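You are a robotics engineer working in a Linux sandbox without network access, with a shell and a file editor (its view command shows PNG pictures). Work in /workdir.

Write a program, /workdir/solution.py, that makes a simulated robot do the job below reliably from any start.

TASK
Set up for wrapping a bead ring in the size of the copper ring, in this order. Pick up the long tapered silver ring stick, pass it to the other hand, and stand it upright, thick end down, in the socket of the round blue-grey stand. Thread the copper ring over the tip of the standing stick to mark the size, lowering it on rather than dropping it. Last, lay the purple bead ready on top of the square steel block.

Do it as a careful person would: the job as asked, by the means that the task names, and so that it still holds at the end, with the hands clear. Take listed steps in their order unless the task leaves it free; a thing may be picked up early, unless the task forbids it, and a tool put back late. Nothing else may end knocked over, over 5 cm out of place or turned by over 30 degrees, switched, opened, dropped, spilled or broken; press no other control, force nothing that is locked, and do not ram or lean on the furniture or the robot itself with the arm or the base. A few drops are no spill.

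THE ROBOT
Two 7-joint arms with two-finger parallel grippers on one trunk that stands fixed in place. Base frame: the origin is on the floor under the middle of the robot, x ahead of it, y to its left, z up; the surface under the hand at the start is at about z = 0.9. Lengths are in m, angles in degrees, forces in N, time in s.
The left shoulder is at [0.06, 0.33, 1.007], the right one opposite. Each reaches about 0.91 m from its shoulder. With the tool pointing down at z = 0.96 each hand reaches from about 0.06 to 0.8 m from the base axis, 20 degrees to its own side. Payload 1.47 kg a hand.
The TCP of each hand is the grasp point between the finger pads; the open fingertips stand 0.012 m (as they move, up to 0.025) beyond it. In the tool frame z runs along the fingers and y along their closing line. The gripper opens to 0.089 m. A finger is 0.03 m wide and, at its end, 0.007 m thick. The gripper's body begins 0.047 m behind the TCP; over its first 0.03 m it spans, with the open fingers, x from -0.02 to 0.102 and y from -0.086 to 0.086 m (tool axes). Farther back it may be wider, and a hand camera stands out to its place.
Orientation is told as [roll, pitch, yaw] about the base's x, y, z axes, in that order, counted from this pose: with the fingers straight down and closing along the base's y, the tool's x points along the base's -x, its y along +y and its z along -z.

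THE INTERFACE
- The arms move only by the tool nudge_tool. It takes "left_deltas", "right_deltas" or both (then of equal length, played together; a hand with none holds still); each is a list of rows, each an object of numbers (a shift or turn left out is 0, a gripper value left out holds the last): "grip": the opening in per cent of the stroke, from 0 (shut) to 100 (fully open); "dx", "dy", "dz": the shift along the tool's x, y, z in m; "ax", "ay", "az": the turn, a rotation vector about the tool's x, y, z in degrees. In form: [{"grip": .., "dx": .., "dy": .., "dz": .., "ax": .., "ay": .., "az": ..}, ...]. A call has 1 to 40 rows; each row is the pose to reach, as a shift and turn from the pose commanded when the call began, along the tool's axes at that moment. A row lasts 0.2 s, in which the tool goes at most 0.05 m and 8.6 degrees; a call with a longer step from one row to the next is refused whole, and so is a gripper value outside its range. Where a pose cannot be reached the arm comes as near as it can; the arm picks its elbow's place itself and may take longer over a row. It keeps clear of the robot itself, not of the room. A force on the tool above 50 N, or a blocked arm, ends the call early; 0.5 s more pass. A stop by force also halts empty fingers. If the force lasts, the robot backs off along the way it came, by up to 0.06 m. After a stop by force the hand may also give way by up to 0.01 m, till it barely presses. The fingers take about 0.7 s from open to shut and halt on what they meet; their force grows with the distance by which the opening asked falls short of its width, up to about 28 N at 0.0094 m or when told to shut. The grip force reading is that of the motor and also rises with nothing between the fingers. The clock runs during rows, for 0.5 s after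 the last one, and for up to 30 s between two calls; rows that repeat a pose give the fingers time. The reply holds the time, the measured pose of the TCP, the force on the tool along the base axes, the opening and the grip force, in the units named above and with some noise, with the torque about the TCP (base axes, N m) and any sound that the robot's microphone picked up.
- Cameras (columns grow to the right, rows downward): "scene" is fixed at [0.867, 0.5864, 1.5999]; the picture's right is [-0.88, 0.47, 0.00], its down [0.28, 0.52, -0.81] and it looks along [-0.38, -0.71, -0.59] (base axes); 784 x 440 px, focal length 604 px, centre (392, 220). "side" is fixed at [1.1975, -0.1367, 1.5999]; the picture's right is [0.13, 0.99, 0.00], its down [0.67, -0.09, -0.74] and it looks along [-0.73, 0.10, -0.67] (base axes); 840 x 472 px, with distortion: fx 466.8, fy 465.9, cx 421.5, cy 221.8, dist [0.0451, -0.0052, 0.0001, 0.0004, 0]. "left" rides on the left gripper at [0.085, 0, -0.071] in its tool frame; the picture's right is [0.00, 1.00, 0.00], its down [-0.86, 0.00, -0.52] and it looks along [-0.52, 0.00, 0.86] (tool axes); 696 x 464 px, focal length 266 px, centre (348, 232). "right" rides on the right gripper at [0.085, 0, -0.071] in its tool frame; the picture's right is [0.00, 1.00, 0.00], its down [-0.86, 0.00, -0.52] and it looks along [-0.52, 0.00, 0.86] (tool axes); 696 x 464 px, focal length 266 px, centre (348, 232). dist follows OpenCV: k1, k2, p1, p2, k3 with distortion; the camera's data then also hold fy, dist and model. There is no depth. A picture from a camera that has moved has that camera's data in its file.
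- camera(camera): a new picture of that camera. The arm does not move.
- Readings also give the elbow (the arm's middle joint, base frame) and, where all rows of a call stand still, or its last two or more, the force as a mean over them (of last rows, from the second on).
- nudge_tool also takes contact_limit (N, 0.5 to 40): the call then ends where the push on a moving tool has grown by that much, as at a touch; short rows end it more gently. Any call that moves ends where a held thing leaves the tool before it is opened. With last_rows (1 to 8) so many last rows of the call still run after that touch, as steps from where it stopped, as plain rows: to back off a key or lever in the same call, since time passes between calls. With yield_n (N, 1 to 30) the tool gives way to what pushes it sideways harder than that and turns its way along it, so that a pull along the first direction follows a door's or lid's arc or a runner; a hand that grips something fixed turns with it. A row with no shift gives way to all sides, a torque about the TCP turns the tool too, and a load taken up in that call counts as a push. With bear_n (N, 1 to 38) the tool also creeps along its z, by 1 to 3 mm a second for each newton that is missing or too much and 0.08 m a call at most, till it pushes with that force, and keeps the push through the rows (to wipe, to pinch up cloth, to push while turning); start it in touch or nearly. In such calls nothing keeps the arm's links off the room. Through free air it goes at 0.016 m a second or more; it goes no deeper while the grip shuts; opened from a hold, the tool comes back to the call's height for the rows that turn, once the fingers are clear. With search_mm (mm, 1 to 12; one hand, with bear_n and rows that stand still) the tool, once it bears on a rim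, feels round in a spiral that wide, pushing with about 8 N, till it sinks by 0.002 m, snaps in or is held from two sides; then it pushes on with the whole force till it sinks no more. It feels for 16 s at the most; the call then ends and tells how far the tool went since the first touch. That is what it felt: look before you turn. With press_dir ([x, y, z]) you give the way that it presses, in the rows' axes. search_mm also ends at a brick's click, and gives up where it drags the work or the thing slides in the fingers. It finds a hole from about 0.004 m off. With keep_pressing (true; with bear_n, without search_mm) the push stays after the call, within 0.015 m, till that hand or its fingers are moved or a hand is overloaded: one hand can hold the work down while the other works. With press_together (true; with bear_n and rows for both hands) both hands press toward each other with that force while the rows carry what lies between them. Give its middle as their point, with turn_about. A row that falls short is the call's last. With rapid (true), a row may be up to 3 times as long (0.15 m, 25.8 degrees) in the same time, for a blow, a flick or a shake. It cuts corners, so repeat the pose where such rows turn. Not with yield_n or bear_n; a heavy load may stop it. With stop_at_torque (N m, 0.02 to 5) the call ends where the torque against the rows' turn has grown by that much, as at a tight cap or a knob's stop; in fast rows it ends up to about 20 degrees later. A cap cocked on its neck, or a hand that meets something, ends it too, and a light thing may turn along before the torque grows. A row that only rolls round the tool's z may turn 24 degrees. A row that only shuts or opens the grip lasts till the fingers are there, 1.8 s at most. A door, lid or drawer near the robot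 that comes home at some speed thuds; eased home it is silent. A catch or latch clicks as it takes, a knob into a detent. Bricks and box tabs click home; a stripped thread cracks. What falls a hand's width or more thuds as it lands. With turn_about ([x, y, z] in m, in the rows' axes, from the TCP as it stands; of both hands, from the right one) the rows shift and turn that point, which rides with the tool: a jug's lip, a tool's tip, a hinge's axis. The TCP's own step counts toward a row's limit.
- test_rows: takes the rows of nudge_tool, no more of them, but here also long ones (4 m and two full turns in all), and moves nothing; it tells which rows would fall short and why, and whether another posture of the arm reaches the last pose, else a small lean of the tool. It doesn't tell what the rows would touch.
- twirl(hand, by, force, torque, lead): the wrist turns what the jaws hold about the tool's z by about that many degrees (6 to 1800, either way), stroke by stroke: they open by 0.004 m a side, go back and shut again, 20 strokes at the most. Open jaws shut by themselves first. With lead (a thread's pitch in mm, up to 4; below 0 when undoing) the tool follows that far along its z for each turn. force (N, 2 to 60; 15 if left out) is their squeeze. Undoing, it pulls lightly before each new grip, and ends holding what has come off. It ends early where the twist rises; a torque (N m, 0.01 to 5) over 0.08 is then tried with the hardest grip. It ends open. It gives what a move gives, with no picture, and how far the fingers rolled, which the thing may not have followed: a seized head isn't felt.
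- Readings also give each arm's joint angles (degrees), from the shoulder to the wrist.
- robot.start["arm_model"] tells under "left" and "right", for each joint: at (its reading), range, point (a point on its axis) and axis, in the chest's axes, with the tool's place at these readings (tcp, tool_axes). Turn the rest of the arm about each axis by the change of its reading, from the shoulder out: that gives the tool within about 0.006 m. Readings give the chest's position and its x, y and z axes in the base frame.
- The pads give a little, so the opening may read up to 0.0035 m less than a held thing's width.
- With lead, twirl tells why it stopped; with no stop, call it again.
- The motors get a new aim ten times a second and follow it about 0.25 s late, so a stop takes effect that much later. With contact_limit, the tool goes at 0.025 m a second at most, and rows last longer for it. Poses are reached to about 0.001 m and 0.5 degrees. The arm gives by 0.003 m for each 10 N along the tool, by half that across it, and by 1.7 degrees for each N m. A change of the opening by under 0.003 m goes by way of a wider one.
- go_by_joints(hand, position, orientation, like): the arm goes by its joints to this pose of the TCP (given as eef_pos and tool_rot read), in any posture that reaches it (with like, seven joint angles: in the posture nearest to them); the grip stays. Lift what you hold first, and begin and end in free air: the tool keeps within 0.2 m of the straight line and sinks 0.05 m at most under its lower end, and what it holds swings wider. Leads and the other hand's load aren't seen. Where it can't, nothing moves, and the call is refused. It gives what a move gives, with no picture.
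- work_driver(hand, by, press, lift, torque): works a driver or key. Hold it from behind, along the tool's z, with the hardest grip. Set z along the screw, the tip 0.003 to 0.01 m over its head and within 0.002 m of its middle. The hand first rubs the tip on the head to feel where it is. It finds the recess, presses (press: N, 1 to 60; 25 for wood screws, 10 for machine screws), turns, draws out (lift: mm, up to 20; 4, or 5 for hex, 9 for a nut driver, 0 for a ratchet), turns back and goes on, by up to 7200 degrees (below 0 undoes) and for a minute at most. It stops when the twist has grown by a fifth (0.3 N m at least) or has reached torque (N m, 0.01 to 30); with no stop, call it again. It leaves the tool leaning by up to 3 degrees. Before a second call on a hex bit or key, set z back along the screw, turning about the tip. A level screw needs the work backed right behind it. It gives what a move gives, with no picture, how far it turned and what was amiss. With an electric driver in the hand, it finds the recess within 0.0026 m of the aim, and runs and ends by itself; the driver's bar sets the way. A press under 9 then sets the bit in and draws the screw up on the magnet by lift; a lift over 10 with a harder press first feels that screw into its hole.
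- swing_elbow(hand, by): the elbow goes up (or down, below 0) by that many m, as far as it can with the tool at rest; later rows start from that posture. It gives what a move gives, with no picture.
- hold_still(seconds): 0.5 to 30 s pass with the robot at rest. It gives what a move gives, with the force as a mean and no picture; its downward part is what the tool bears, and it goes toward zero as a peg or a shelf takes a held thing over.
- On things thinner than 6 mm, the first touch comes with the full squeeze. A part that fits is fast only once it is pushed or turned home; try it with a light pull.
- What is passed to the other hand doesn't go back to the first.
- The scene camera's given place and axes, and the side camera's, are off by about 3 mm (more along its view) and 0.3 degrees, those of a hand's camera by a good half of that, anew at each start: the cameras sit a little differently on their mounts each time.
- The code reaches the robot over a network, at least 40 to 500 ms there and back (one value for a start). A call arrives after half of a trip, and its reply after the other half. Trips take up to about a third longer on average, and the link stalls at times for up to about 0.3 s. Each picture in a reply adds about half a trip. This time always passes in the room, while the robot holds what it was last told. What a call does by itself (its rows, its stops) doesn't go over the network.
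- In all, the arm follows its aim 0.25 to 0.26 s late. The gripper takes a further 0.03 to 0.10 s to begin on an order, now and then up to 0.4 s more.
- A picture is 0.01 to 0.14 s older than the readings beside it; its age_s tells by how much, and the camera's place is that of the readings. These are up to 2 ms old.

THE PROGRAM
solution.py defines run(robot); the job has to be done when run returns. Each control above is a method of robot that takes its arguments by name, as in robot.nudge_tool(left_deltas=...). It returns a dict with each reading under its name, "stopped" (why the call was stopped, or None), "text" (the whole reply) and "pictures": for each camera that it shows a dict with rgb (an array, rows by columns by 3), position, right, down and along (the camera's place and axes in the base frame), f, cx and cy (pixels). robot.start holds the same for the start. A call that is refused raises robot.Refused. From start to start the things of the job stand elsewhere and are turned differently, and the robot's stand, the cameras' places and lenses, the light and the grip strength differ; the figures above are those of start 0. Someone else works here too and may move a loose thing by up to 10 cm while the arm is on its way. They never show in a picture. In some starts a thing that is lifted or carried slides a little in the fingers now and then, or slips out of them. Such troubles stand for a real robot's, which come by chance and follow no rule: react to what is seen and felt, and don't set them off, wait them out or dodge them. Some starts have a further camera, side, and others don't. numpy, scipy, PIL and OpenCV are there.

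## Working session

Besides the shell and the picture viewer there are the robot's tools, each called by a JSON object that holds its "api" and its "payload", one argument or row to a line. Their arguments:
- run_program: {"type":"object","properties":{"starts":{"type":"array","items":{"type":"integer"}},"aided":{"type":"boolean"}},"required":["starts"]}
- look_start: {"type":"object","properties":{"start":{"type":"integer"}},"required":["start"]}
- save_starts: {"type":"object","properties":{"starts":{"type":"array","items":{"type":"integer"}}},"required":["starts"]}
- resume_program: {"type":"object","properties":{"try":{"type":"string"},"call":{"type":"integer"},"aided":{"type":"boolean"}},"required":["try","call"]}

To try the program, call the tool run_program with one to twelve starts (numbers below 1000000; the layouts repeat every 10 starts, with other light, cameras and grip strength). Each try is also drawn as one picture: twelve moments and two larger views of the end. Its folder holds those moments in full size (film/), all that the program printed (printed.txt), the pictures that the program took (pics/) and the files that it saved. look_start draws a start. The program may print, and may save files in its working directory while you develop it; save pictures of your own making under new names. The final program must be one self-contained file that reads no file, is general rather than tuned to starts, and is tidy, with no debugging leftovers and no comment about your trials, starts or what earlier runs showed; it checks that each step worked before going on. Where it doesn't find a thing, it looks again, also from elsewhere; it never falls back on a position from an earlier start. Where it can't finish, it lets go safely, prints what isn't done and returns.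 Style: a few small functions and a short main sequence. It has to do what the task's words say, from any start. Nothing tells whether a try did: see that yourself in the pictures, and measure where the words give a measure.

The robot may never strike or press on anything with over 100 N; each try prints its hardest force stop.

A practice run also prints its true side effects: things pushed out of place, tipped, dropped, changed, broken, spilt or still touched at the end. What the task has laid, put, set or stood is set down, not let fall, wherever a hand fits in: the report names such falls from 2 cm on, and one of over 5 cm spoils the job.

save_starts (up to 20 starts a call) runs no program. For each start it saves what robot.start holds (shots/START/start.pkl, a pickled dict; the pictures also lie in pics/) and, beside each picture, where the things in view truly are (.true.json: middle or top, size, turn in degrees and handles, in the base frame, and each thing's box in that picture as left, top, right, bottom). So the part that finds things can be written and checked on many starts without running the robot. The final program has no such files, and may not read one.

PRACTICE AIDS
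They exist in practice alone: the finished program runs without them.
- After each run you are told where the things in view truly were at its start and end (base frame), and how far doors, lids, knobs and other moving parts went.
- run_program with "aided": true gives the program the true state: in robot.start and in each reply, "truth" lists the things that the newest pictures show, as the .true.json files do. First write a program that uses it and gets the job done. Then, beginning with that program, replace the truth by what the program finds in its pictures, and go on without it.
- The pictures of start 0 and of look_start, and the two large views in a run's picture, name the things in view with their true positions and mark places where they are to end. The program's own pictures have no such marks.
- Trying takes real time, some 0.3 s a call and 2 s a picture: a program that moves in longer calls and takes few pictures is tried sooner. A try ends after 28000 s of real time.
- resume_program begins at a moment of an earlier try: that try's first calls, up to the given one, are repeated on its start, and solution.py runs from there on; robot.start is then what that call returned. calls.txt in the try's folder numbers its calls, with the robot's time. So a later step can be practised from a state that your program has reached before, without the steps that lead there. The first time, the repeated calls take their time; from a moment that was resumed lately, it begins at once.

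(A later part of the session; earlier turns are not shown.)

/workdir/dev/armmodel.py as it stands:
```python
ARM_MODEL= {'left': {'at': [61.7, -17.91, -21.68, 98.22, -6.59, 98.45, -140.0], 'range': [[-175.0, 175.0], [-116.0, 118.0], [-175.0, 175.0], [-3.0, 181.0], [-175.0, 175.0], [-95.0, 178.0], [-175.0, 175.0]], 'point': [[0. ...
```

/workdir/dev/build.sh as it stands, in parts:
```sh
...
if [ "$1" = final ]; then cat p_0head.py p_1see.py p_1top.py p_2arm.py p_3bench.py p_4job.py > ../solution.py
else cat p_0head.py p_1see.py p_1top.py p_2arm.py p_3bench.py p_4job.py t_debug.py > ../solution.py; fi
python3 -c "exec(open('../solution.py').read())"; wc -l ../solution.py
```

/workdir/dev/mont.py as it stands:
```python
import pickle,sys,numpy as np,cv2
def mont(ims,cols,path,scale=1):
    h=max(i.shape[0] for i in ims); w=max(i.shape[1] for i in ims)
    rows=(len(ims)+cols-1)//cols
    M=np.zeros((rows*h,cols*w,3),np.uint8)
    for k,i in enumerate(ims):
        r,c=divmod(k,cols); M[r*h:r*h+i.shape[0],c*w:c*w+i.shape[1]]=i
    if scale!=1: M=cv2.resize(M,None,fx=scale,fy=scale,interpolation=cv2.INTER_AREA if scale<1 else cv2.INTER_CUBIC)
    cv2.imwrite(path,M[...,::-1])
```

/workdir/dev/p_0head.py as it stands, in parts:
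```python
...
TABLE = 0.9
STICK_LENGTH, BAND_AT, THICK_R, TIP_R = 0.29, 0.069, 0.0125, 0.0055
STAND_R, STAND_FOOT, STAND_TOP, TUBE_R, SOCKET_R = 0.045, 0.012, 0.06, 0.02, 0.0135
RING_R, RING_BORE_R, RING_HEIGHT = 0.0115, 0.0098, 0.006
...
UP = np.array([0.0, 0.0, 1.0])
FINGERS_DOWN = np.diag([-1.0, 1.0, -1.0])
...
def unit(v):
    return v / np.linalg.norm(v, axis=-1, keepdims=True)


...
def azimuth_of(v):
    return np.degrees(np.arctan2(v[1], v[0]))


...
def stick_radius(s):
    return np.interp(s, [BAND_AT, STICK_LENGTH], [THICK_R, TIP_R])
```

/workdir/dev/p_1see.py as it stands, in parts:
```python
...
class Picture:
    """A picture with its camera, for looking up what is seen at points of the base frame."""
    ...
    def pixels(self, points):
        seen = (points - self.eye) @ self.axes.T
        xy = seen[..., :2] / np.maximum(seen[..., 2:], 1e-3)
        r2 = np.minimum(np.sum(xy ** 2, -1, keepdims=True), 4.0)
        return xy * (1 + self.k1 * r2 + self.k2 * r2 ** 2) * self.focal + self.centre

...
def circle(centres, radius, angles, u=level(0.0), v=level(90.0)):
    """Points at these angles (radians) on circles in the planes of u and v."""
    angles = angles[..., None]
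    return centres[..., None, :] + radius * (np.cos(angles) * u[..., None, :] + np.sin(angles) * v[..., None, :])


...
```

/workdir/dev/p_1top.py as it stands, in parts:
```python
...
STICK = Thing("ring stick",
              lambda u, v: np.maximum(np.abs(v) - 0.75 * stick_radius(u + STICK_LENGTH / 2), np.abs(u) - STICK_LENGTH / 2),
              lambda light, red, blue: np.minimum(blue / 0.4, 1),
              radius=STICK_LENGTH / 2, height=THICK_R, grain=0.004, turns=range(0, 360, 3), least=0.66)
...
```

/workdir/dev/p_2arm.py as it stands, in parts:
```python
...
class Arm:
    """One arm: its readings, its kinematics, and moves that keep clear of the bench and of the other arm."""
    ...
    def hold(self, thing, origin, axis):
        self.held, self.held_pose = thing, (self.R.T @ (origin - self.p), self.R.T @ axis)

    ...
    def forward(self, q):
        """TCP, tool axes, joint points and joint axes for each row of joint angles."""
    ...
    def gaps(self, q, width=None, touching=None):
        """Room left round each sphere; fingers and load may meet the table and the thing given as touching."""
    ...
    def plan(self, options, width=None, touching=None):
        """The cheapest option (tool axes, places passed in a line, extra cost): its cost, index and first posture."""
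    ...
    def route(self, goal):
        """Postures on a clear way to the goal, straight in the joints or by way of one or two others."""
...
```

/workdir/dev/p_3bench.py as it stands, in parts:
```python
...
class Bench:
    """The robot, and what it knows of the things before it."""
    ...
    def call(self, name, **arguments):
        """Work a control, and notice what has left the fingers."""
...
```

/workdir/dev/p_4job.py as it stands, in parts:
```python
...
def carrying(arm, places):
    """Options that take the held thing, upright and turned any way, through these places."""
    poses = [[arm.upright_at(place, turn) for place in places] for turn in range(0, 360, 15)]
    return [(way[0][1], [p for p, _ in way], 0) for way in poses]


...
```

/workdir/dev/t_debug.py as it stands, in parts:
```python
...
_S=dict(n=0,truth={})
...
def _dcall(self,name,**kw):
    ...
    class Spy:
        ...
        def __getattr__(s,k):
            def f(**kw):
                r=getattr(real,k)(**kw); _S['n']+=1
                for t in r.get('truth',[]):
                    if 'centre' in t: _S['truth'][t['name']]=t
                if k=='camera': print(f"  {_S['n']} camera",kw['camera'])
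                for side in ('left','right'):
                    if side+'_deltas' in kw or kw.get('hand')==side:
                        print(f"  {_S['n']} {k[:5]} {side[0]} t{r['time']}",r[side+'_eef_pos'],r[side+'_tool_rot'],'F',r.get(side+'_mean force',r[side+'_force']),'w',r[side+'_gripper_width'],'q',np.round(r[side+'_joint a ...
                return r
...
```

{"api": "run_program", "payload": {
  "starts": [10,11,13],
  "aided": true
}}

```text
start 10: the program ran to its end; ended at 212 s after 93 calls; force stops 0; side effects: copper ring is still touched; picture: runs/010_start10/film.png
truly, at the start (base frame, m): ring stick middle [0.737, -0.086, 0.91], turned 90.0 degrees; ring stick stand socket top [0.35, 0.08, 0.912], turned -90.0 degrees; copper ring middle [0.362, 0.162, 0.903], turned -112.0 degrees; amethyst bead middle [0.206, -0.213, 0.903], turned -151.0 degrees; steel bench block top [0.586, -0.002, 0.919], turned 5.0 degrees; ring stick stand middle [0.35, 0.08, 0.93], turned -90.0 degrees; jade bead middle [0.42, -0.17, 0.903], turned -90.0 degrees; steel bench block middle [0.586, -0.002, 0.909], turned 13.0 degrees
truly, at the end (base frame, m): ring stick middle [0.35, 0.08, 1.057], turned -81.0 degrees; ring stick stand socket top [0.35, 0.08, 0.912], turned -90.0 degrees; copper ring middle [0.352, 0.084, 1.232], turned -99.0 degrees; amethyst bead middle [0.206, -0.213, 0.903], turned -151.0 degrees; steel bench block top [0.586, -0.002, 0.919], turned 5.0 degrees; ring stick stand middle [0.35, 0.08, 0.93], turned -90.0 degrees; jade bead middle [0.42, -0.17, 0.903], turned -90.0 degrees; steel bench block middle [0.586, -0.002, 0.909], turned 13.0 degrees
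truly, parts that move: green ring box lid turns from 0 (shut) to 95 (open) degrees: -0 at the start, -0 to -0 on the way, -0 at the end; wire nippers handle turns from 20 (shut) to 0 (open) degrees: 20 at the start, 20 to 20 on the way, 20 at the end; chain-nose pliers handle turns from 34 (shut) to 0 (open) degrees: 34 at the start, 34 to 34 on the way, 34 at the end
['93:the ring did not go down the stick', 'CRASH']

start 11: the program ran to its end; ended at 78 s after 38 calls; force stops 0; side effects: ring stick is still touched; picture: runs/010_start11/film.png
truly, at the start (base frame, m): ring stick middle [0.787, -0.236, 0.91], turned 90.0 degrees; ring stick stand socket top [0.4, -0.07, 0.912], turned -90.0 degrees; copper ring middle [0.454, 0.058, 0.903], turned 124.0 degrees; amethyst bead middle [0.417, -0.375, 0.903], turned -11.0 degrees; steel bench block top [0.711, -0.11, 0.919], turned -77.0 degrees; ring stick stand middle [0.4, -0.07, 0.93], turned -90.0 degrees; jade bead middle [0.47, -0.32, 0.903], turned -90.0 degrees
truly, at the end (base frame, m): ring stick middle [0.787, -0.235, 0.971], turned 90.0 degrees; ring stick stand socket top [0.4, -0.07, 0.912], turned -90.0 degrees; copper ring middle [0.454, 0.058, 0.903], turned 124.0 degrees; amethyst bead middle [0.417, -0.375, 0.903], turned -11.0 degrees; steel bench block top [0.711, -0.11, 0.919], turned -77.0 degrees; threaded bead middle [0.897, -0.294, 0.903], turned -8.0 degrees; steel bench block middle [0.711, -0.11, 0.909], turned -69.0 degrees; stone bead middle [0.807, -0.072, 0.903], turned -94.0 degrees; brass wire middle [0.874, -0.381, 0.901]; wire nippers middle [0.875, 0.045, 0.907], turned -142.0 degrees; wire nippers handle middle [0.855, 0.076, 0.907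], turned to 20.0 degrees (shut 20.0, open 0.0); chain-nose pliers handle middle [0.884, -0.552, 0.905], turned to 34.0 degrees (shut 34.0, open 0.0); jade bead middle [0.47, -0.32, 0.903], turned -90.0 degrees; chain-nose pliers middle [0.884, -0.592, 0.905], turned -170.0 degrees; brass wire spool middle [0.802, 0.17, 0.911], turned -90.0 degrees; ring stick stand middle [0.4, -0.07, 0.93], turned -90.0 degrees
truly, parts that move: green ring box lid turns from 0 (shut) to 95 (open) degrees: -0 at the start, -0 to -0 on the way, -0 at the end; wire nippers handle turns from 20 (shut) to 0 (open) degrees: 20 at the start, 20 to 20 on the way, 20 at the end; chain-nose pliers handle turns from 34 (shut) to 0 (open) degrees: 34 at the start, 34 to 34 on the way, 34 at the end
['37:a move was refused: it found no way there; nothing moved', 'CRASH']

start 13: the program ran to its end; ended at 111 s after 51 calls; force stops 0; side effects: ring stick is still touched; picture: runs/010_start13/film.png
truly, at the start (base frame, m): ring stick middle [0.787, 0.264, 0.91], turned 90.0 degrees; ring stick stand socket top [0.4, 0.43, 0.912], turned -90.0 degrees; copper ring middle [0.477, 0.375, 0.903], turned 62.0 degrees; amethyst bead middle [0.439, 0.223, 0.903], turned 49.0 degrees; steel bench block top [0.612, 0.072, 0.919], turned -132.0 degrees; ring stick stand middle [0.4, 0.43, 0.93], turned -90.0 degrees; jade bead middle [0.47, 0.18, 0.903], turned -90.0 degrees; steel bench block middle [0.612, 0.072, 0.909], turned -124.0 degrees
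truly, at the end (base frame, m): ring stick middle [0.58, -0.12, 1.124], turned -151.0 degrees; ring stick stand socket top [0.4, 0.43, 0.912], turned -90.0 degrees; copper ring middle [0.477, 0.375, 0.903], turned 62.0 degrees; amethyst bead middle [0.439, 0.223, 0.903], turned 49.0 degrees; steel bench block top [0.612, 0.072, 0.919], turned -132.0 degrees; steel bench block middle [0.612, 0.072, 0.909], turned -124.0 degrees; bench brush middle [0.641, -0.312, 0.907], turned 5.0 degrees; chain-nose pliers handle middle [0.884, -0.052, 0.905], turned to 34.0 degrees (shut 34.0, open 0.0); chain-nose pliers middle [0.885, -0.092, 0.905], turned -170.0 degrees; jade bead middle [0.47, 0.18, 0.903], turned -90.0 degrees; polishing cloth middle [0.644, -0.456, 0.909]; brass wire middle [0.875, 0.119, 0.901]; ring stick stand middle [0.4, 0.43, 0.93], turned -90.0 degrees
truly, parts that move: chain-nose pliers handle turns from 34 (shut) to 0 (open) degrees: 34 at the start, 34 to 34 on the way, 34 at the end; wire nippers handle turns from 20 (shut) to 0 (open) degrees: 20 at the start, 20 to 20 on the way, 20 at the end
['50:a move was refused: it found no way there; nothing moved', 'CRASH']
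```

```bash
cd /workdir/runs; cat 010_start10/log.txt | grep -v go_by | cut -c1-230 | head -120; echo; tail -32 010_start11/log.txt | head -12 | cut -c1-200; echo; grep -B12 SETBACK 010_start13/log.txt | cut -c1-200
```

```text
  plan left go park cost 0.3 0.2s
  plan right go park cost 0.3 0.2s
  3 camera scene
  4 camera side
  plan left go watch cost 0.5 0.2s
  7 camera left
  plan right go watch cost 0.5 0.2s
  10 camera right
  plan left go watch cost 0.5 0.4s
  13 camera left
  plan right go watch cost 0.3 0.4s
  16 camera right
MATCH ring stick q 0.81 [ 0.73  -0.088  0.9  ] 179.25 6
MATCH stand q 0.89 [0.349 0.078 0.9  ] -1.0 6
MATCH copper ring q 0.62 [0.3618 0.1605 0.9   ] -1.0 6
MATCH purple bead q 0.68 [ 0.2055 -0.2135  0.9   ] 67.5 6
MATCH steel block q 0.90 [ 0.5853 -0.003   0.9   ] 12.5 6
  plan left go park cost 0.2 0.6s
  plan right go park cost 0.3 0.7s
  plan left grasp_cost <lambda> cost 1.7 0.6s
  plan right reach_cost <lambda> cost 0.5 0.9s
  plan right grasp_cost <lambda> cost 1.0 1.0s
  plan left reach_cost <lambda> cost 0.4 1.2s
  20 nudge r t44.6 [0.2002, -0.6201, 1.2499] [-0.1, 0.1, 119.9] F [-0.05, -0.04, -0.14] w 0.0499 q [ 40 -49 -40  83 -40 130  42]  
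  plan right go hover cost 1.0 0.9s
  24 camera right
MATCH ring stick q 0.82 [ 0.816 -0.086  0.9  ] 180.0 1
  plan right go hover cost 1.0 0.6s
  26 camera right
MATCH ring stick q 0.68 [ 0.729 -0.087  0.9  ] 180.0 1
  plan right go hover cost 0.5 1.0s
  28 camera right
MATCH ring stick q 0.82 [ 0.742 -0.086  0.9  ] 179.25 1
  29 nudge r t64.5 [0.7483, -0.0865, 0.9866] [0.1, 14.5, 179.4] F [0.14, -0.34, 0.47] w 0.0499 q [24 47 -7 50  0 70 21]  
  30 nudge r t67.5 [0.751, -0.0862, 0.9371] [0.1, 14.5, 179.4] F [0.14, 0.01, -0.12] w 0.0499 q [25 47 -7 57  0 62 21]  
  31 nudge r t70.4 [0.7504, -0.0855, 0.9256] [0.1, 14.5, 179.4] F [-1.1, 0.3, 1.4] w 0.0499 q [25 47 -7 59  0 60 22] stopped in row 12 (right hand): the force on the tool changed by as much as was asked; the commanded pose now  
  32 nudge r t71.6 [0.7503, -0.0854, 0.9269] [0.1, 14.5, 179.4] F [0.14, 0.04, 0.29] w 0.0499 q [25 47 -7 59  0 61 22]  
  33 nudge r t73.3 [0.7507, -0.0851, 0.9283] [0.0, 14.6, 179.4] F [0.09, 0.76, 1.61] w 0.0219 q [25 47 -7 59  0 61 22]  
  34 nudge r t74.9 [0.7502, -0.0857, 0.9862] [0.1, 14.4, 179.4] F [-0.06, -0.06, -2.13] w 0.0219 q [24 48 -7 48  0 71 21]  
  35 nudge l t76.5 [0.2003, 0.62, 1.2501] [0.0, -0.1, 59.8] F [0.0, -0.18, 0.06] w 0.0601 q [  44  -51  -39   83  -42  133 -135]  
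  plan right go pass_stick cost 0.6 1.3s
  plan left go pass_stick cost 2.3 1.4s
  43 camera left
  44 camera right
FIT measure_stick q 1.25 origin [0.5805 0.1187 0.9852] d [ 0.8 -1.3  5.2] axis [-0.004  0.011  1.   ] was [0.004 0.    1.   ] mid [0.5799 0.1204 1.1302] ([0.58, 0.12, 1.13], -36.0, 0)
  45 nudge r t98.7 [0.5718, 0.1031, 1.1108] [2.0, -77.7, 57.3] F [-0.05, 0.15, -2.64] w 0.0219 q [ 36   8   2 108 120  24  53]  
  46 nudge l t99.9 [0.5167, 0.1739, 1.068] [-0.2, -60.1, -40.5] F [0.26, 0.15, -0.06] w 0.0601 q [  55  -15  -57  132 -108  -29 -104]  
  47 nudge l t104.1 [0.5781, 0.1209, 1.0667] [-0.2, -60.1, -40.5] F [0.25, -0.09, -0.2] w 0.0601 q [  59    6  -60  121  -91  -38 -108]  
  48 nudge l t105.7 [0.5779, 0.121, 1.0668] [0.4, -59.8, -41.0] F [0.04, 0.17, 0.2] w 0.0247 q [  59    6  -60  121  -92  -38 -107]  
  49 nudge r t107.3 [0.5743, 0.1018, 1.1124] [1.5, -77.8, 57.4] F [2.81, 0.21, -0.39] w 0.0599 q [ 36   8   2 108 121  24  52]  
  50 nudge r t109.3 [0.5316, 0.0338, 1.1112] [2.0, -77.7, 57.3] F [-0.43, -0.36, 0.06] w 0.0605 q [ 33  -6   0 124 118  30  53]  
  plan right go park cost 0.6 0.7s
  plan left go insert_stick cost 0.2 1.9s
  plan right go watch cost 0.5 0.6s
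  57 camera right
STAND q 0.74 [0.3489 0.0801 0.9   ] ([0.35, 0.08, 0.93], -90.0, 0)
  58 camera left
FIT measure_stick q 1.00 origin [0.3487 0.078  0.9898] d [-0.4 -0.2 -0.2] axis [ 0.007 -0.001  1.   ] was [0.003 0.003 1.   ] mid [0.3498 0.0778 1.1348] ([0.35, 0.078, 1.135], -81.0, 0)
  59 nudge l t129.4 [0.3482, 0.0846, 1.0548] [0.7, -59.8, -86.4] F [0.39, 0.06, -2.18] w 0.0247 q [  64  -12  -59  135 -118  -58 -119]  
  60 camera right
  61 camera left
FIT measure_stick q 0.95 origin [0.3486 0.0812 0.9687] d [-0.   0.6  0.5] axis [-0.001 -0.005  1.   ] was [-0.002 -0.004  1.   ] mid [0.3485 0.0805 1.1137] ([0.348, 0.08, 1.113], -81.0, 0)
  62 nudge l t134.8 [0.3485, 0.0841, 1.0494] [0.6, -60.3, -86.3] F [0.21, 0.1, -2.28] w 0.0247 q [  65  -11  -60  136 -117  -59 -122]  
  63 nudge l t136.0 [0.3489, 0.0838, 1.0464] [0.7, -60.3, -86.4] F [-0.9, 0.7, -0.1] w 0.0247 q [  65  -10  -60  136 -116  -59 -123] stopped in row 1 (left hand): the force on the tool changed by as much as was asked; the commande
  64 nudge l t149.1 [0.3506, 0.0847, 0.9985] [0.4, -60.4, -86.6] F [-0.54, -0.31, 1.49] w 0.0247 q [  63    2  -64  142 -105  -66 -140] stopped in row 10 (left hand): it sank and bears again, or is held from two sides; the command
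  65 nudge l t150.7 [0.3506, 0.0847, 0.9984] [0.4, -60.4, -86.6] F [0.17, -0.06, -0.03] w 0.0594 q [  63    2  -64  142 -105  -66 -140]  
  66 nudge l t152.5 [0.3462, 0.1548, 0.9992] [0.4, -60.4, -86.6] F [-0.11, 0.3, -0.14] w 0.0594 q [  55    3  -68  143 -114  -74 -143]  
  67 camera left
  68 camera right
FIT check_standing q 0.85 origin [0.351  0.08   0.9141] d [ 0.2 -0.4  2.1] axis [-0.002 -0.002  1.   ] was [0. 0. 1.] mid [0.3507 0.0796 1.0591] ([0.35, 0.08, 1.057], -81.0, 0)
  plan left go park cost 0.8 0.8s
  plan right go park cost 0.5 0.8s
  plan left grasp_cost <lambda> cost 1.1 1.2s
  plan left reach_cost <lambda> cost 0.7 1.1s
  plan right grasp_cost <lambda> cost 1.7 0.7s
  plan right reach_cost <lambda> cost 0.5 0.8s
  75 nudge l t174.7 [0.2001, 0.6198, 1.2499] [0.0, 0.1, 89.8] F [0.0, -0.08, 0.21] w 0.0397 q [  14  -34  -42   86  -25  119 -126]  
  plan left go hover cost 1.1 1.0s
  78 camera left
MATCH copper ring q 0.73 [0.3618 0.162  0.9   ] -1.0 1
  79 nudge l t182.5 [0.3639, 0.1678, 0.9876] [-0.1, -44.0, -109.8] F [0.09, 0.09, 0.16] w 0.0397 q [ 23 -20 -19 139  37  76  61]  
  80 nudge l t185.6 [0.3645, 0.1687, 0.9362] [-0.1, -44.0, -109.8] F [0.05, -0.05, -0.26] w 0.0397 q [ 23 -15 -20 143  40  70  54]  
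  81 nudge l t188.0 [0.3644, 0.1678, 0.9278] [-0.1, -44.0, -109.8] F [-0.4, 0.5, 0.8] w 0.0397 q [ 23 -14 -20 144  41  69  53] stopped in row 9 (left hand): the force on the tool changed by as much as was asked; the commanded pose
  82 nudge l t189.2 [0.3645, 0.1676, 0.929] [-0.1, -44.0, -109.8] F [0.22, 0.26, -0.17] w 0.0397 q [ 23 -14 -20 144  41  69  53]  
  83 nudge l t190.6 [0.3645, 0.1676, 0.929] [-0.1, -44.0, -110.3] F [-0.1, 0.05, -0.11] w 0.023 q [ 23 -14 -20 144  41  69  53]  
  84 nudge l t192.4 [0.3644, 0.1679, 0.9889] [0.0, -43.9, -110.3] F [-0.3, -0.24, 0.06] w 0.023 q [ 22 -19 -18 139  37  76  60]  
  plan left go thread_ring cost 0.6 0.9s
  plan right go watch cost 0.5 0.9s
  89 camera right
  90 camera left
FIT thread_ring q 0.72 origin [0.3508 0.0761 1.231 ] d [-0.4 -3.6 -0.3] axis [ 0.005 -0.007  1.   ] was [-0.004  0.     1.   ] mid  ([0.351, 0.08, 1.231], -97.0, 0)
FIT check_standing q 0.59 origin [0.3502 0.0805 0.9135] d [-0.6  0.1  1.5] axis [-0.002 -0.002  1.   ] was [0. 0. 1.] mid [0.35   0.0802 1.0585] ([0.35, 0.08, 1.057], -81.0, 0)
  91 nudge l t209.6 [0.3517, 0.091, 1.2386] [0.4, -44.5, -95.6] F [-0.02, 0.02, -0.21] w 0.023 q [ 28 -29 -10 113  38  85 104]  
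  92 nudge l t210.9 [0.3505, 0.0908, 1.2305] [0.4, -44.5, -95.7] F [0.4, 0.5, 0.0] w 0.023 q [ 28 -30 -10 114  38  84 103] stopped in row 1 (left hand): the force on the tool changed by as much as was asked; the commanded pose now
  93 nudge l t212.3 [0.3525, 0.0901, 1.2576] [0.4, -44.5, -95.6] F [-0.19, 0.0, -0.01] w 0.023 q [ 28 -28 -10 108  38  87 105]  
SETBACK the ring did not go down the stick
Traceback (most recent call last):
  File "solution.py", line 957, in run
    try: _run(robot)
         ~~~~^^^^^^^
  File "solution.py", line 897, in run
    thread_ring(bench)
    ~~~~~~~~~~~^^^^^^^
  File "solution.py", line 870, in thread_ring
    raise Setback("the ring did not go down the stick")
<run_path>.Setback: the ring did not go down the stick

  35 nudge r t72.5 [0.7952, -0.2365, 0.9285] [-0.2, 15.1, -179.8] F [-0.75, -0.83, 1.98] w 0.0215 q [ 15  49 -13  57   9  60   4]  
  36 nudge r t74.8 [0.7962, -0.2355, 0.9892] [-0.3, 14.9, -179.8] F [-0.28, 0.1, -2.11] w 0.0215 q [ 13  51 -13  44   9  72   4]  
  37 nudge l t76.4 [0.2003, 0.6199, 1.25] [0.1, -0.1, -120.0] F [-0.07, 0.16, -0.14] w 0.0601 q [ 18 -37 -42  86 -28 120  28]  
  plan right go pass_stick cost 0.6 1.3s
SETBACK a move was refused: it found no way there; nothing moved
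Traceback (most recent call last):
  File "solution.py", line 957, in run
    try: _run(robot)
         ~~~~^^^^^^^
  File "solution.py", line 896, in run
    stand_stick(bench)
    ~~~~~~~~~~~^^^^^^^

FIT measure_stick q 1.27 origin [ 0.5804 -0.1196  0.9881] d [-0.1  0.8  8.2] axis [-0.002  0.     1.   ] was [-0.001  0.001  1.   ] mid [ 0.5802 -0.1195  1.1331] ([0.58, -0.12, 1.133], -152.0, 0)
  42 nudge l t92.0 [0.5708, -0.1046, 1.1078] [0.9, -76.7, -60.8] F [-0.29, -0.07, -2.58] w 0.0221 q [ 15   9  24 108 118  22  52]  
  43 nudge r t93.1 [0.5151, -0.1739, 1.0671] [-0.3, -60.3, 40.4] F [0.06, 0.3, 0.01] w 0.0598 q [  33  -11  -38  135 -100  -34 -110]  
  44 nudge r t97.3 [0.576, -0.1202, 1.0672] [-0.3, -60.3, 40.4] F [0.34, 0.17, 0.56] w 0.0598 q [  36    2  -35  122  -92  -34 -108]  
  45 nudge r t99.6 [0.576, -0.1204, 1.0671] [-0.2, -60.3, 40.2] F [0.61, -0.86, 0.12] w 0.0249 q [  36    2  -35  122  -92  -34 -108]  
  46 nudge l t101.2 [0.573, -0.1029, 1.1097] [1.0, -76.8, -60.4] F [3.32, -0.37, -0.13] w 0.0586 q [ 15   9  24 108 118  21  52]  
  47 nudge l t103.2 [0.5309, -0.0356, 1.1094] [0.8, -76.6, -60.7] F [-0.28, 0.14, 0.06] w 0.0594 q [ 11  -6  21 124 116  31  56]  
  plan left go park cost 0.6 1.3s
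  48 go_by l t106.1 [0.5782, 0.1302, 1.2296] [54.2, -54.0, -122.6] F [-0.8, -0.3, -0.3] w 0.0594 q [ -2 -11   6 112  74  58  59]  
  49 go_by l t108.5 [0.4945, 0.3921, 1.2308] [28.3, -25.3, -99.9] F [-0.4, 0.2, -0.2] w 0.0594 q [-16 -16  -8 100  33  84  62]  
  50 go_by l t110.0 [0.1988, 0.6196, 1.2495] [0.3, -0.2, -60.2] F [-0.2, -0.6, -0.1] w 0.0594 q [-34 -21 -20  88  -7 112  64]  
  plan right go insert_stick cost 0.6 0.8s
SETBACK a move was refused: it found no way there; nothing moved
```

```bash
cd /workdir/dev; python3 - <<'E'
s=open('t_debug.py').read()
s=s.replace("r=getattr(real,k)(**kw); _S['n']+=1","""try: r=getattr(real,k)(**kw)
                except real.Refused as e: print('  REFUSED',k,{a:np.round(b,3).tolist() if isinstance(b,list) and not isinstance(b[0],dict) else b for a,b in kw.items()},e); raise
                _S['n']+=1""")
open('t_debug.py','w').write(s)
E
cat > p6.py <<'E'
def run(robot):
    robot.start.update(arm_model=ARM_MODEL)
    b=Bench.__new__(Bench); b.robot,b.readings=robot,dict(robot.start); b.arms=[Arm(b,'left'),Arm(b,'right')]; b.posts={}; b.places={}
    A=b.arms[1]; A.hold(STICK,np.array([.932,-.235,.976]),unit(np.array([-1,0,-.03])))
    options = [option for x, y in product((0.42, 0.5, 0.58), (-0.12, 0, 0.12)) for option in carrying(A, [np.array([x, y, TABLE + 0.08])]) if 35 < -A.outward * azimuth_of(option[0][:, 2]) < 70]
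    home=A.q
    def goq(q,like=True):
        (p,),(R,)=A.forward(q[None])[:2]
        try:
            b.call('go_by_joints',hand='right',position=p.tolist(),orientation=Rotation.from_matrix(R@FINGERS_DOWN).as_euler('xyz',degrees=True).tolist(),like=np.degrees(q).tolist()); return True
        except Setback: return False
    for trial in range(4):
        goal=A.plan(options)[2]; way=A.route(goal); print('WAY',np.degrees(way).round().tolist()); done=[]
        for a,c in zip(way,way[1:]):
            for q in np.linspace(a,c,int(np.abs((c-a)*[1,1,1,1,.7,.7,.4]).max()/.7)+2)[1:]:
                q0=A.q
                if goq(q): done.append(q0); continue
                pp=A.forward(np.linspace(q0,q,9))[0]; print('path',pp.round(3).tolist(),'gap',A.gaps(np.linspace(q0,q,9)).min(1).round(3))
                for f in np.linspace(0,1,5)[1:]: print('frac',f,goq(q0+f*(q-q0)))
                done.append(q0)
        for q in done[::-1]: goq(q)
E
cat p_0head.py p_1see.py p_1top.py p_2arm.py p_3bench.py p_4job.py armmodel.py p6.py t_debug.py > ../solution.py; tail -3 ../runs/010_start11/calls.txt | cut -c1-400;  tail -2 ../runs/010_start13/calls.txt | cut -c1-400
```

```text
35 72.5 s nudge_tool
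36 74.8 s nudge_tool
37 76.4 s nudge_tool
49 108.5 s go_by_joints
50 110.0 s go_by_joints
```

{"api": "resume_program", "payload": {
  "try": "010_start11",
  "call": 37
}}

```text
start 11: the program ran to its end; ended at 103 s after 14 calls; force stops 0; side effects: ring stick is still touched; picture: runs/011_start11/film.png
truly, at the start (base frame, m): ring stick middle [0.787, -0.236, 0.91], turned 90.0 degrees; ring stick stand socket top [0.4, -0.07, 0.912], turned -90.0 degrees; copper ring middle [0.454, 0.058, 0.903], turned 124.0 degrees; amethyst bead middle [0.417, -0.375, 0.903], turned -11.0 degrees; steel bench block top [0.711, -0.11, 0.919], turned -77.0 degrees; ring stick stand middle [0.4, -0.07, 0.93], turned -90.0 degrees; jade bead middle [0.47, -0.32, 0.903], turned -90.0 degrees
truly, at the end (base frame, m): ring stick middle [0.712, 0.055, 1.097], turned 22.0 degrees; ring stick stand socket top [0.4, -0.07, 0.912], turned -90.0 degrees; copper ring middle [0.454, 0.058, 0.903], turned 124.0 degrees; amethyst bead middle [0.417, -0.375, 0.903], turned -11.0 degrees; steel bench block top [0.711, -0.11, 0.919], turned -77.0 degrees; steel bench block middle [0.711, -0.11, 0.909], turned -69.0 degrees; wire nippers handle middle [0.855, 0.076, 0.907], turned to 20.0 degrees (shut 20.0, open 0.0); stone bead middle [0.807, -0.072, 0.903], turned -94.0 degrees; brass wire spool middle [0.802, 0.17, 0.911], turned -90.0 degrees; wire nippers middle [0.875, 0.045, 0.907], turned -142.0 degrees; wrapped bead ring middle [0.755, 0.287, 0.904], turned -90.0 degrees; ring stick stand middle [0.4, -0.07, 0.93], turned -90.0 degrees; threaded bead middle [0.897, -0.294, 0.903], turned -8.0 degrees; green ring box lid middle [0.72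, 0.44, 0.932], turned to -0.0 degrees (shut 0.0, open 95.0); ring box middle [0.72, 0.44, 0.912], turned -90.0 degrees
truly, parts that move: green ring box lid turns from 0 (shut) to 95 (open) degrees: -0 at the start, -0 to -0 on the way, -0 at the end; wire nippers handle turns from 20 (shut) to 0 (open) degrees: 20 at the start, 20 to 20 on the way, 20 at the end; chain-nose pliers handle turns from 34 (shut) to 0 (open) degrees: 34 at the start, 34 to 34 on the way, 34 at the end
['0:a move was refused: it found no way there; nothing moved', '6:a move was refused: it found no way there; nothing moved']
```

```bash
cd /workdir/runs; cat 011_start11/log.txt | cut -c1-420
```

```text
  plan right run run cost 0.6 0.3s
WAY [[13.0, 50.0, -12.0, 45.0, 9.0, 71.0, 4.0], [37.0, 8.0, 2.0, 107.0, 117.0, 23.0, 56.0]]
  REFUSED go_by_joints {'hand': 'right', 'position': [0.712, 0.037, 1.104], 'orientation': [-56.302, -17.393, 146.648], 'like': [24.943, 28.831, -5.33, 76.372, 62.767, 46.979, 29.99]} it found no way there; nothing moved
SETBACK a move was refused: it found no way there; nothing moved
path [[0.795, -0.236, 0.987], [0.79, -0.192, 0.996], [0.783, -0.149, 1.008], [0.774, -0.109, 1.023], [0.764, -0.072, 1.039], [0.752, -0.039, 1.056], [0.739, -0.01, 1.073], [0.726, 0.016, 1.089], [0.712, 0.037, 1.104]] gap [0.059 0.068 0.079 0.092 0.105 0.115 0.123 0.128 0.131]
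  1 go_by r t79.8 [0.7831, -0.1495, 1.0079] [-18.2, 14.3, 170.3] F [0.3, -0.9, -3.0] w 0.0212 q [14 44 -6 54 19 64 12]  
frac 0.25 True
  2 go_by r t80.9 [0.7632, -0.0725, 1.0391] [-34.3, 8.1, 160.7] F [-0.1, 0.4, -2.7] w 0.0212 q [19 39 -9 61 36 58 17]  
frac 0.5 True
  3 go_by r t82.0 [0.7395, -0.0099, 1.0729] [-46.9, -3.0, 152.7] F [-0.2, 0.0, -2.4] w 0.0212 q [22 34 -7 68 49 53 24]  
frac 0.75 True
  4 go_by r t83.3 [0.7119, 0.037, 1.1036] [-56.1, -17.4, 146.6] F [-0.8, -0.1, -2.4] w 0.0212 q [26 29 -6 76 63 47 30]  
frac 1.0 True
  5 go_by r t85.7 [0.5704, 0.1071, 1.1169] [-1.2, -76.7, 61.1] F [-0.1, 0.0, -1.7] w 0.0212 q [ 36   8   2 108 116  23  56]  
  6 go_by r t88.1 [0.7122, 0.0367, 1.1043] [-56.1, -17.4, 146.4] F [0.3, 0.6, -2.3] w 0.0212 q [26 29 -6 76 63 47 30]  
  REFUSED go_by_joints {'hand': 'right', 'position': [0.795, -0.236, 0.987], 'orientation': [-0.176, 14.86, -179.898], 'like': [13.2, 49.9, -12.5, 45.3, 8.6, 70.7, 4.4]} it found no way there; nothing moved
SETBACK a move was refused: it found no way there; nothing moved
  plan right run run cost 0.3 0.2s
WAY [[26.0, 29.0, -6.0, 76.0, 63.0, 47.0, 30.0], [36.0, 8.0, 2.0, 107.0, 117.0, 23.0, 56.0]]
  7 go_by r t90.8 [0.5708, 0.1071, 1.1164] [-0.6, -76.8, 60.6] F [0.5, -1.2, -2.7] w 0.0212 q [ 36   8   2 108 116  24  56]  
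  8 go_by r t93.2 [0.7119, 0.0372, 1.1034] [-56.1, -17.6, 146.3] F [0.4, -0.3, -2.5] w 0.0212 q [26 29 -8 76 64 47 30]  
  plan right run run cost 0.3 0.3s
WAY [[26.0, 29.0, -7.0, 76.0, 64.0, 47.0, 30.0], [35.0, 8.0, 3.0, 107.0, 117.0, 23.0, 55.0]]
  9 go_by r t95.8 [0.5711, 0.1071, 1.1166] [-1.2, -76.8, 60.9] F [-0.5, -0.7, -2.4] w 0.0212 q [ 37   8   1 108 117  23  56]  
  10 go_by r t98.2 [0.7121, 0.0368, 1.1027] [-56.1, -17.8, 146.2] F [-0.5, 0.3, -2.8] w 0.0213 q [24 29 -5 76 62 47 31]  
  plan right run run cost 0.3 0.4s
WAY [[24.0, 29.0, -5.0, 76.0, 62.0, 47.0, 31.0], [32.0, 8.0, 7.0, 107.0, 117.0, 23.0, 55.0]]
  11 go_by r t101.0 [0.5706, 0.1075, 1.1163] [-1.2, -76.7, 61.1] F [0.5, -0.6, -1.4] w 0.0213 q [ 35   8   4 107 116  23  56]  
  12 go_by r t103.4 [0.7129, 0.036, 1.1032] [-56.1, -17.8, 146.1] F [0.7, 0.3, -3.1] w 0.0213 q [23 29 -2 76 61 46 31]  
```

```bash
cd /workdir/dev; cat > off3.py <<'E'
import pickle,json,glob,time,os,sys
for f in ('p_0head.py','p_1see.py','p_1top.py'): exec(open(f).read())
from mont import mont
np.set_printoptions(precision=4,suppress=True,linewidth=170)
def P(run,tag):
    d,sp=pickle.load(open(f'{run}/{tag}','rb')); p=Picture(d,sp); p.raw=d['rgb']; return p
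def recs(pat,**kw):
    for run in sorted(glob.glob(f'../runs/{pat}')):
        if os.path.exists(run+'/rec.pkl'):
            for r in pickle.load(open(run+'/rec.pkl','rb')):
                if all(r.get(k)==v for k,v in kw.items()): r['run']=run; r['name']=run.split('/')[-1]; yield r
def load(r): return [P(r['run'],t) for t in r['pics']]
def crop(pic,point,half,k,curves=(),cols=((255,0,255),(0,255,0),(0,255,255))):
    u,v=pic.pixels(point).round().astype(int); hw,hh=(half,half) if np.isscalar(half) else half
    M=np.array([[k,0,k*(hw-u)],[0,k,k*(hh-v)]],float); im=cv2.warpAffine(pic.raw,M,(2*hw*k,2*hh*k),flags=cv2.INTER_CUBIC)
    for cs,col in zip(curves,cols):
        for c in cs:
            for x,y in pic.pixels(c)*k+M[:,2]:
                if abs(x)<5000 and abs(y)<5000: cv2.circle(im,(int(round(x)),int(round(y))),1,col,-1)
    return im
def ring_curves(c,a):
    u=unit(np.cross(a,[1,0,0.])); v=np.cross(a,u); return [circle(c+s*.003*a,RING_R,np.linspace(0,6.28,30),u,v) for s in (-1,1)]
def stick_curves(pic,foot,axis):
    t=pic.eye-foot; t-=axis*(t@axis); u=unit(t); v=np.cross(axis,u); s=np.linspace(0,.29,40)[:,None]; l=THICK_R/np.linalg.norm(t)
    return [foot+s*axis+stick_radius(s)*(l*u+g*np.sqrt(1-l*l)*v) for g in (-1,1)]+[circle(foot+x*axis,stick_radius(x),np.linspace(-1.4,1.4,9),u,v) for x in (0,BAND_AT,.29)]
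E
cat > v5.py <<'E'
exec(open('off3.py').read())
ims=[]
for r in recs('010*',who='thread_ring'):
    for p in load(r):
        ims+=[crop(p,r['origin'],45,5),crop(p,r['origin'],45,5,[ring_curves(r['origin'],r['axis']),ring_curves(*r['out'][:2])])]
mont(ims,4,'a.png')
E
python3 v5.py
```

```text
(no output)
```

View /workdir/dev/a.png

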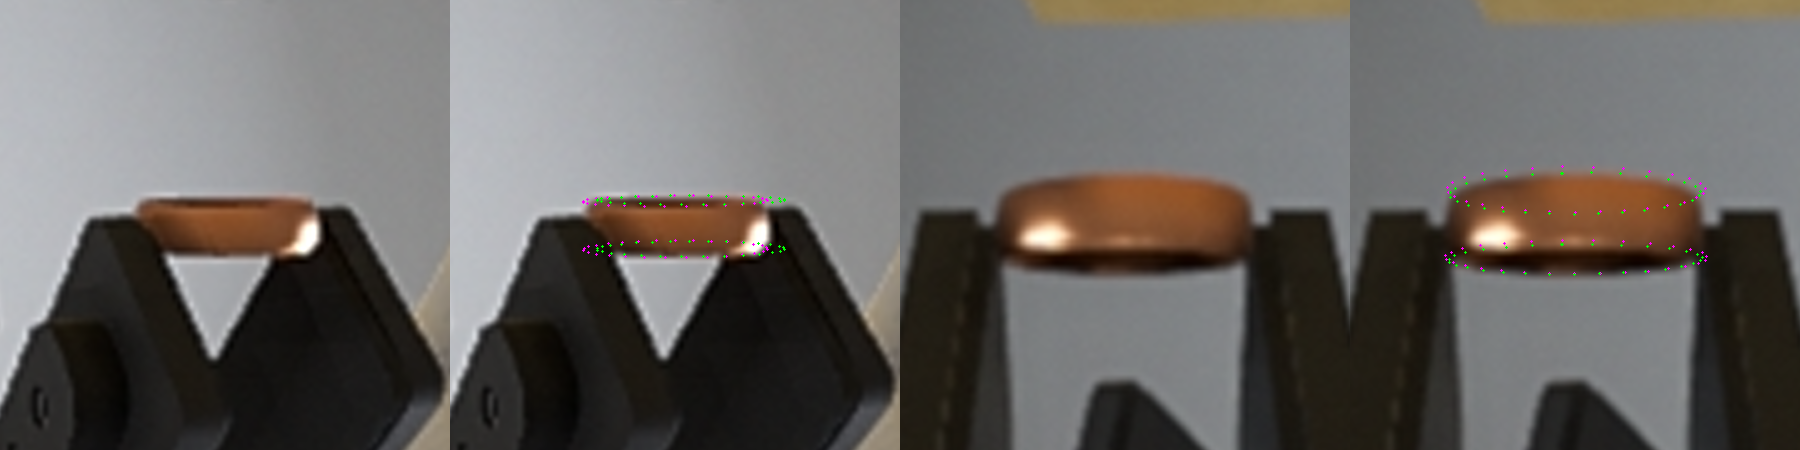

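```bash
cd /workdir/dev; cat > v6.py <<'E'
exec(open('off3.py').read())
ims=[]
st=np.array([.35,.08,.9]); full=np.linspace(0,6.28,50)
sc=lambda s:[circle(s,STAND_R,full),circle(s+.012*UP,STAND_R,full),circle(s+.06*UP,SOCKET_R,full),circle(s+.06*UP,TUBE_R,full)]
for r in list(recs('010*10',who='measure_stick'))[1:]:
    for p in load(r):
        ims+=[crop(p,st+.045*UP,(95,125),3,[sc(st),stick_curves(p,*r['out'][:2])])]
mont(ims,4,'a.png',.85)
E
python3 v6.py
```

```text
(no output)
```

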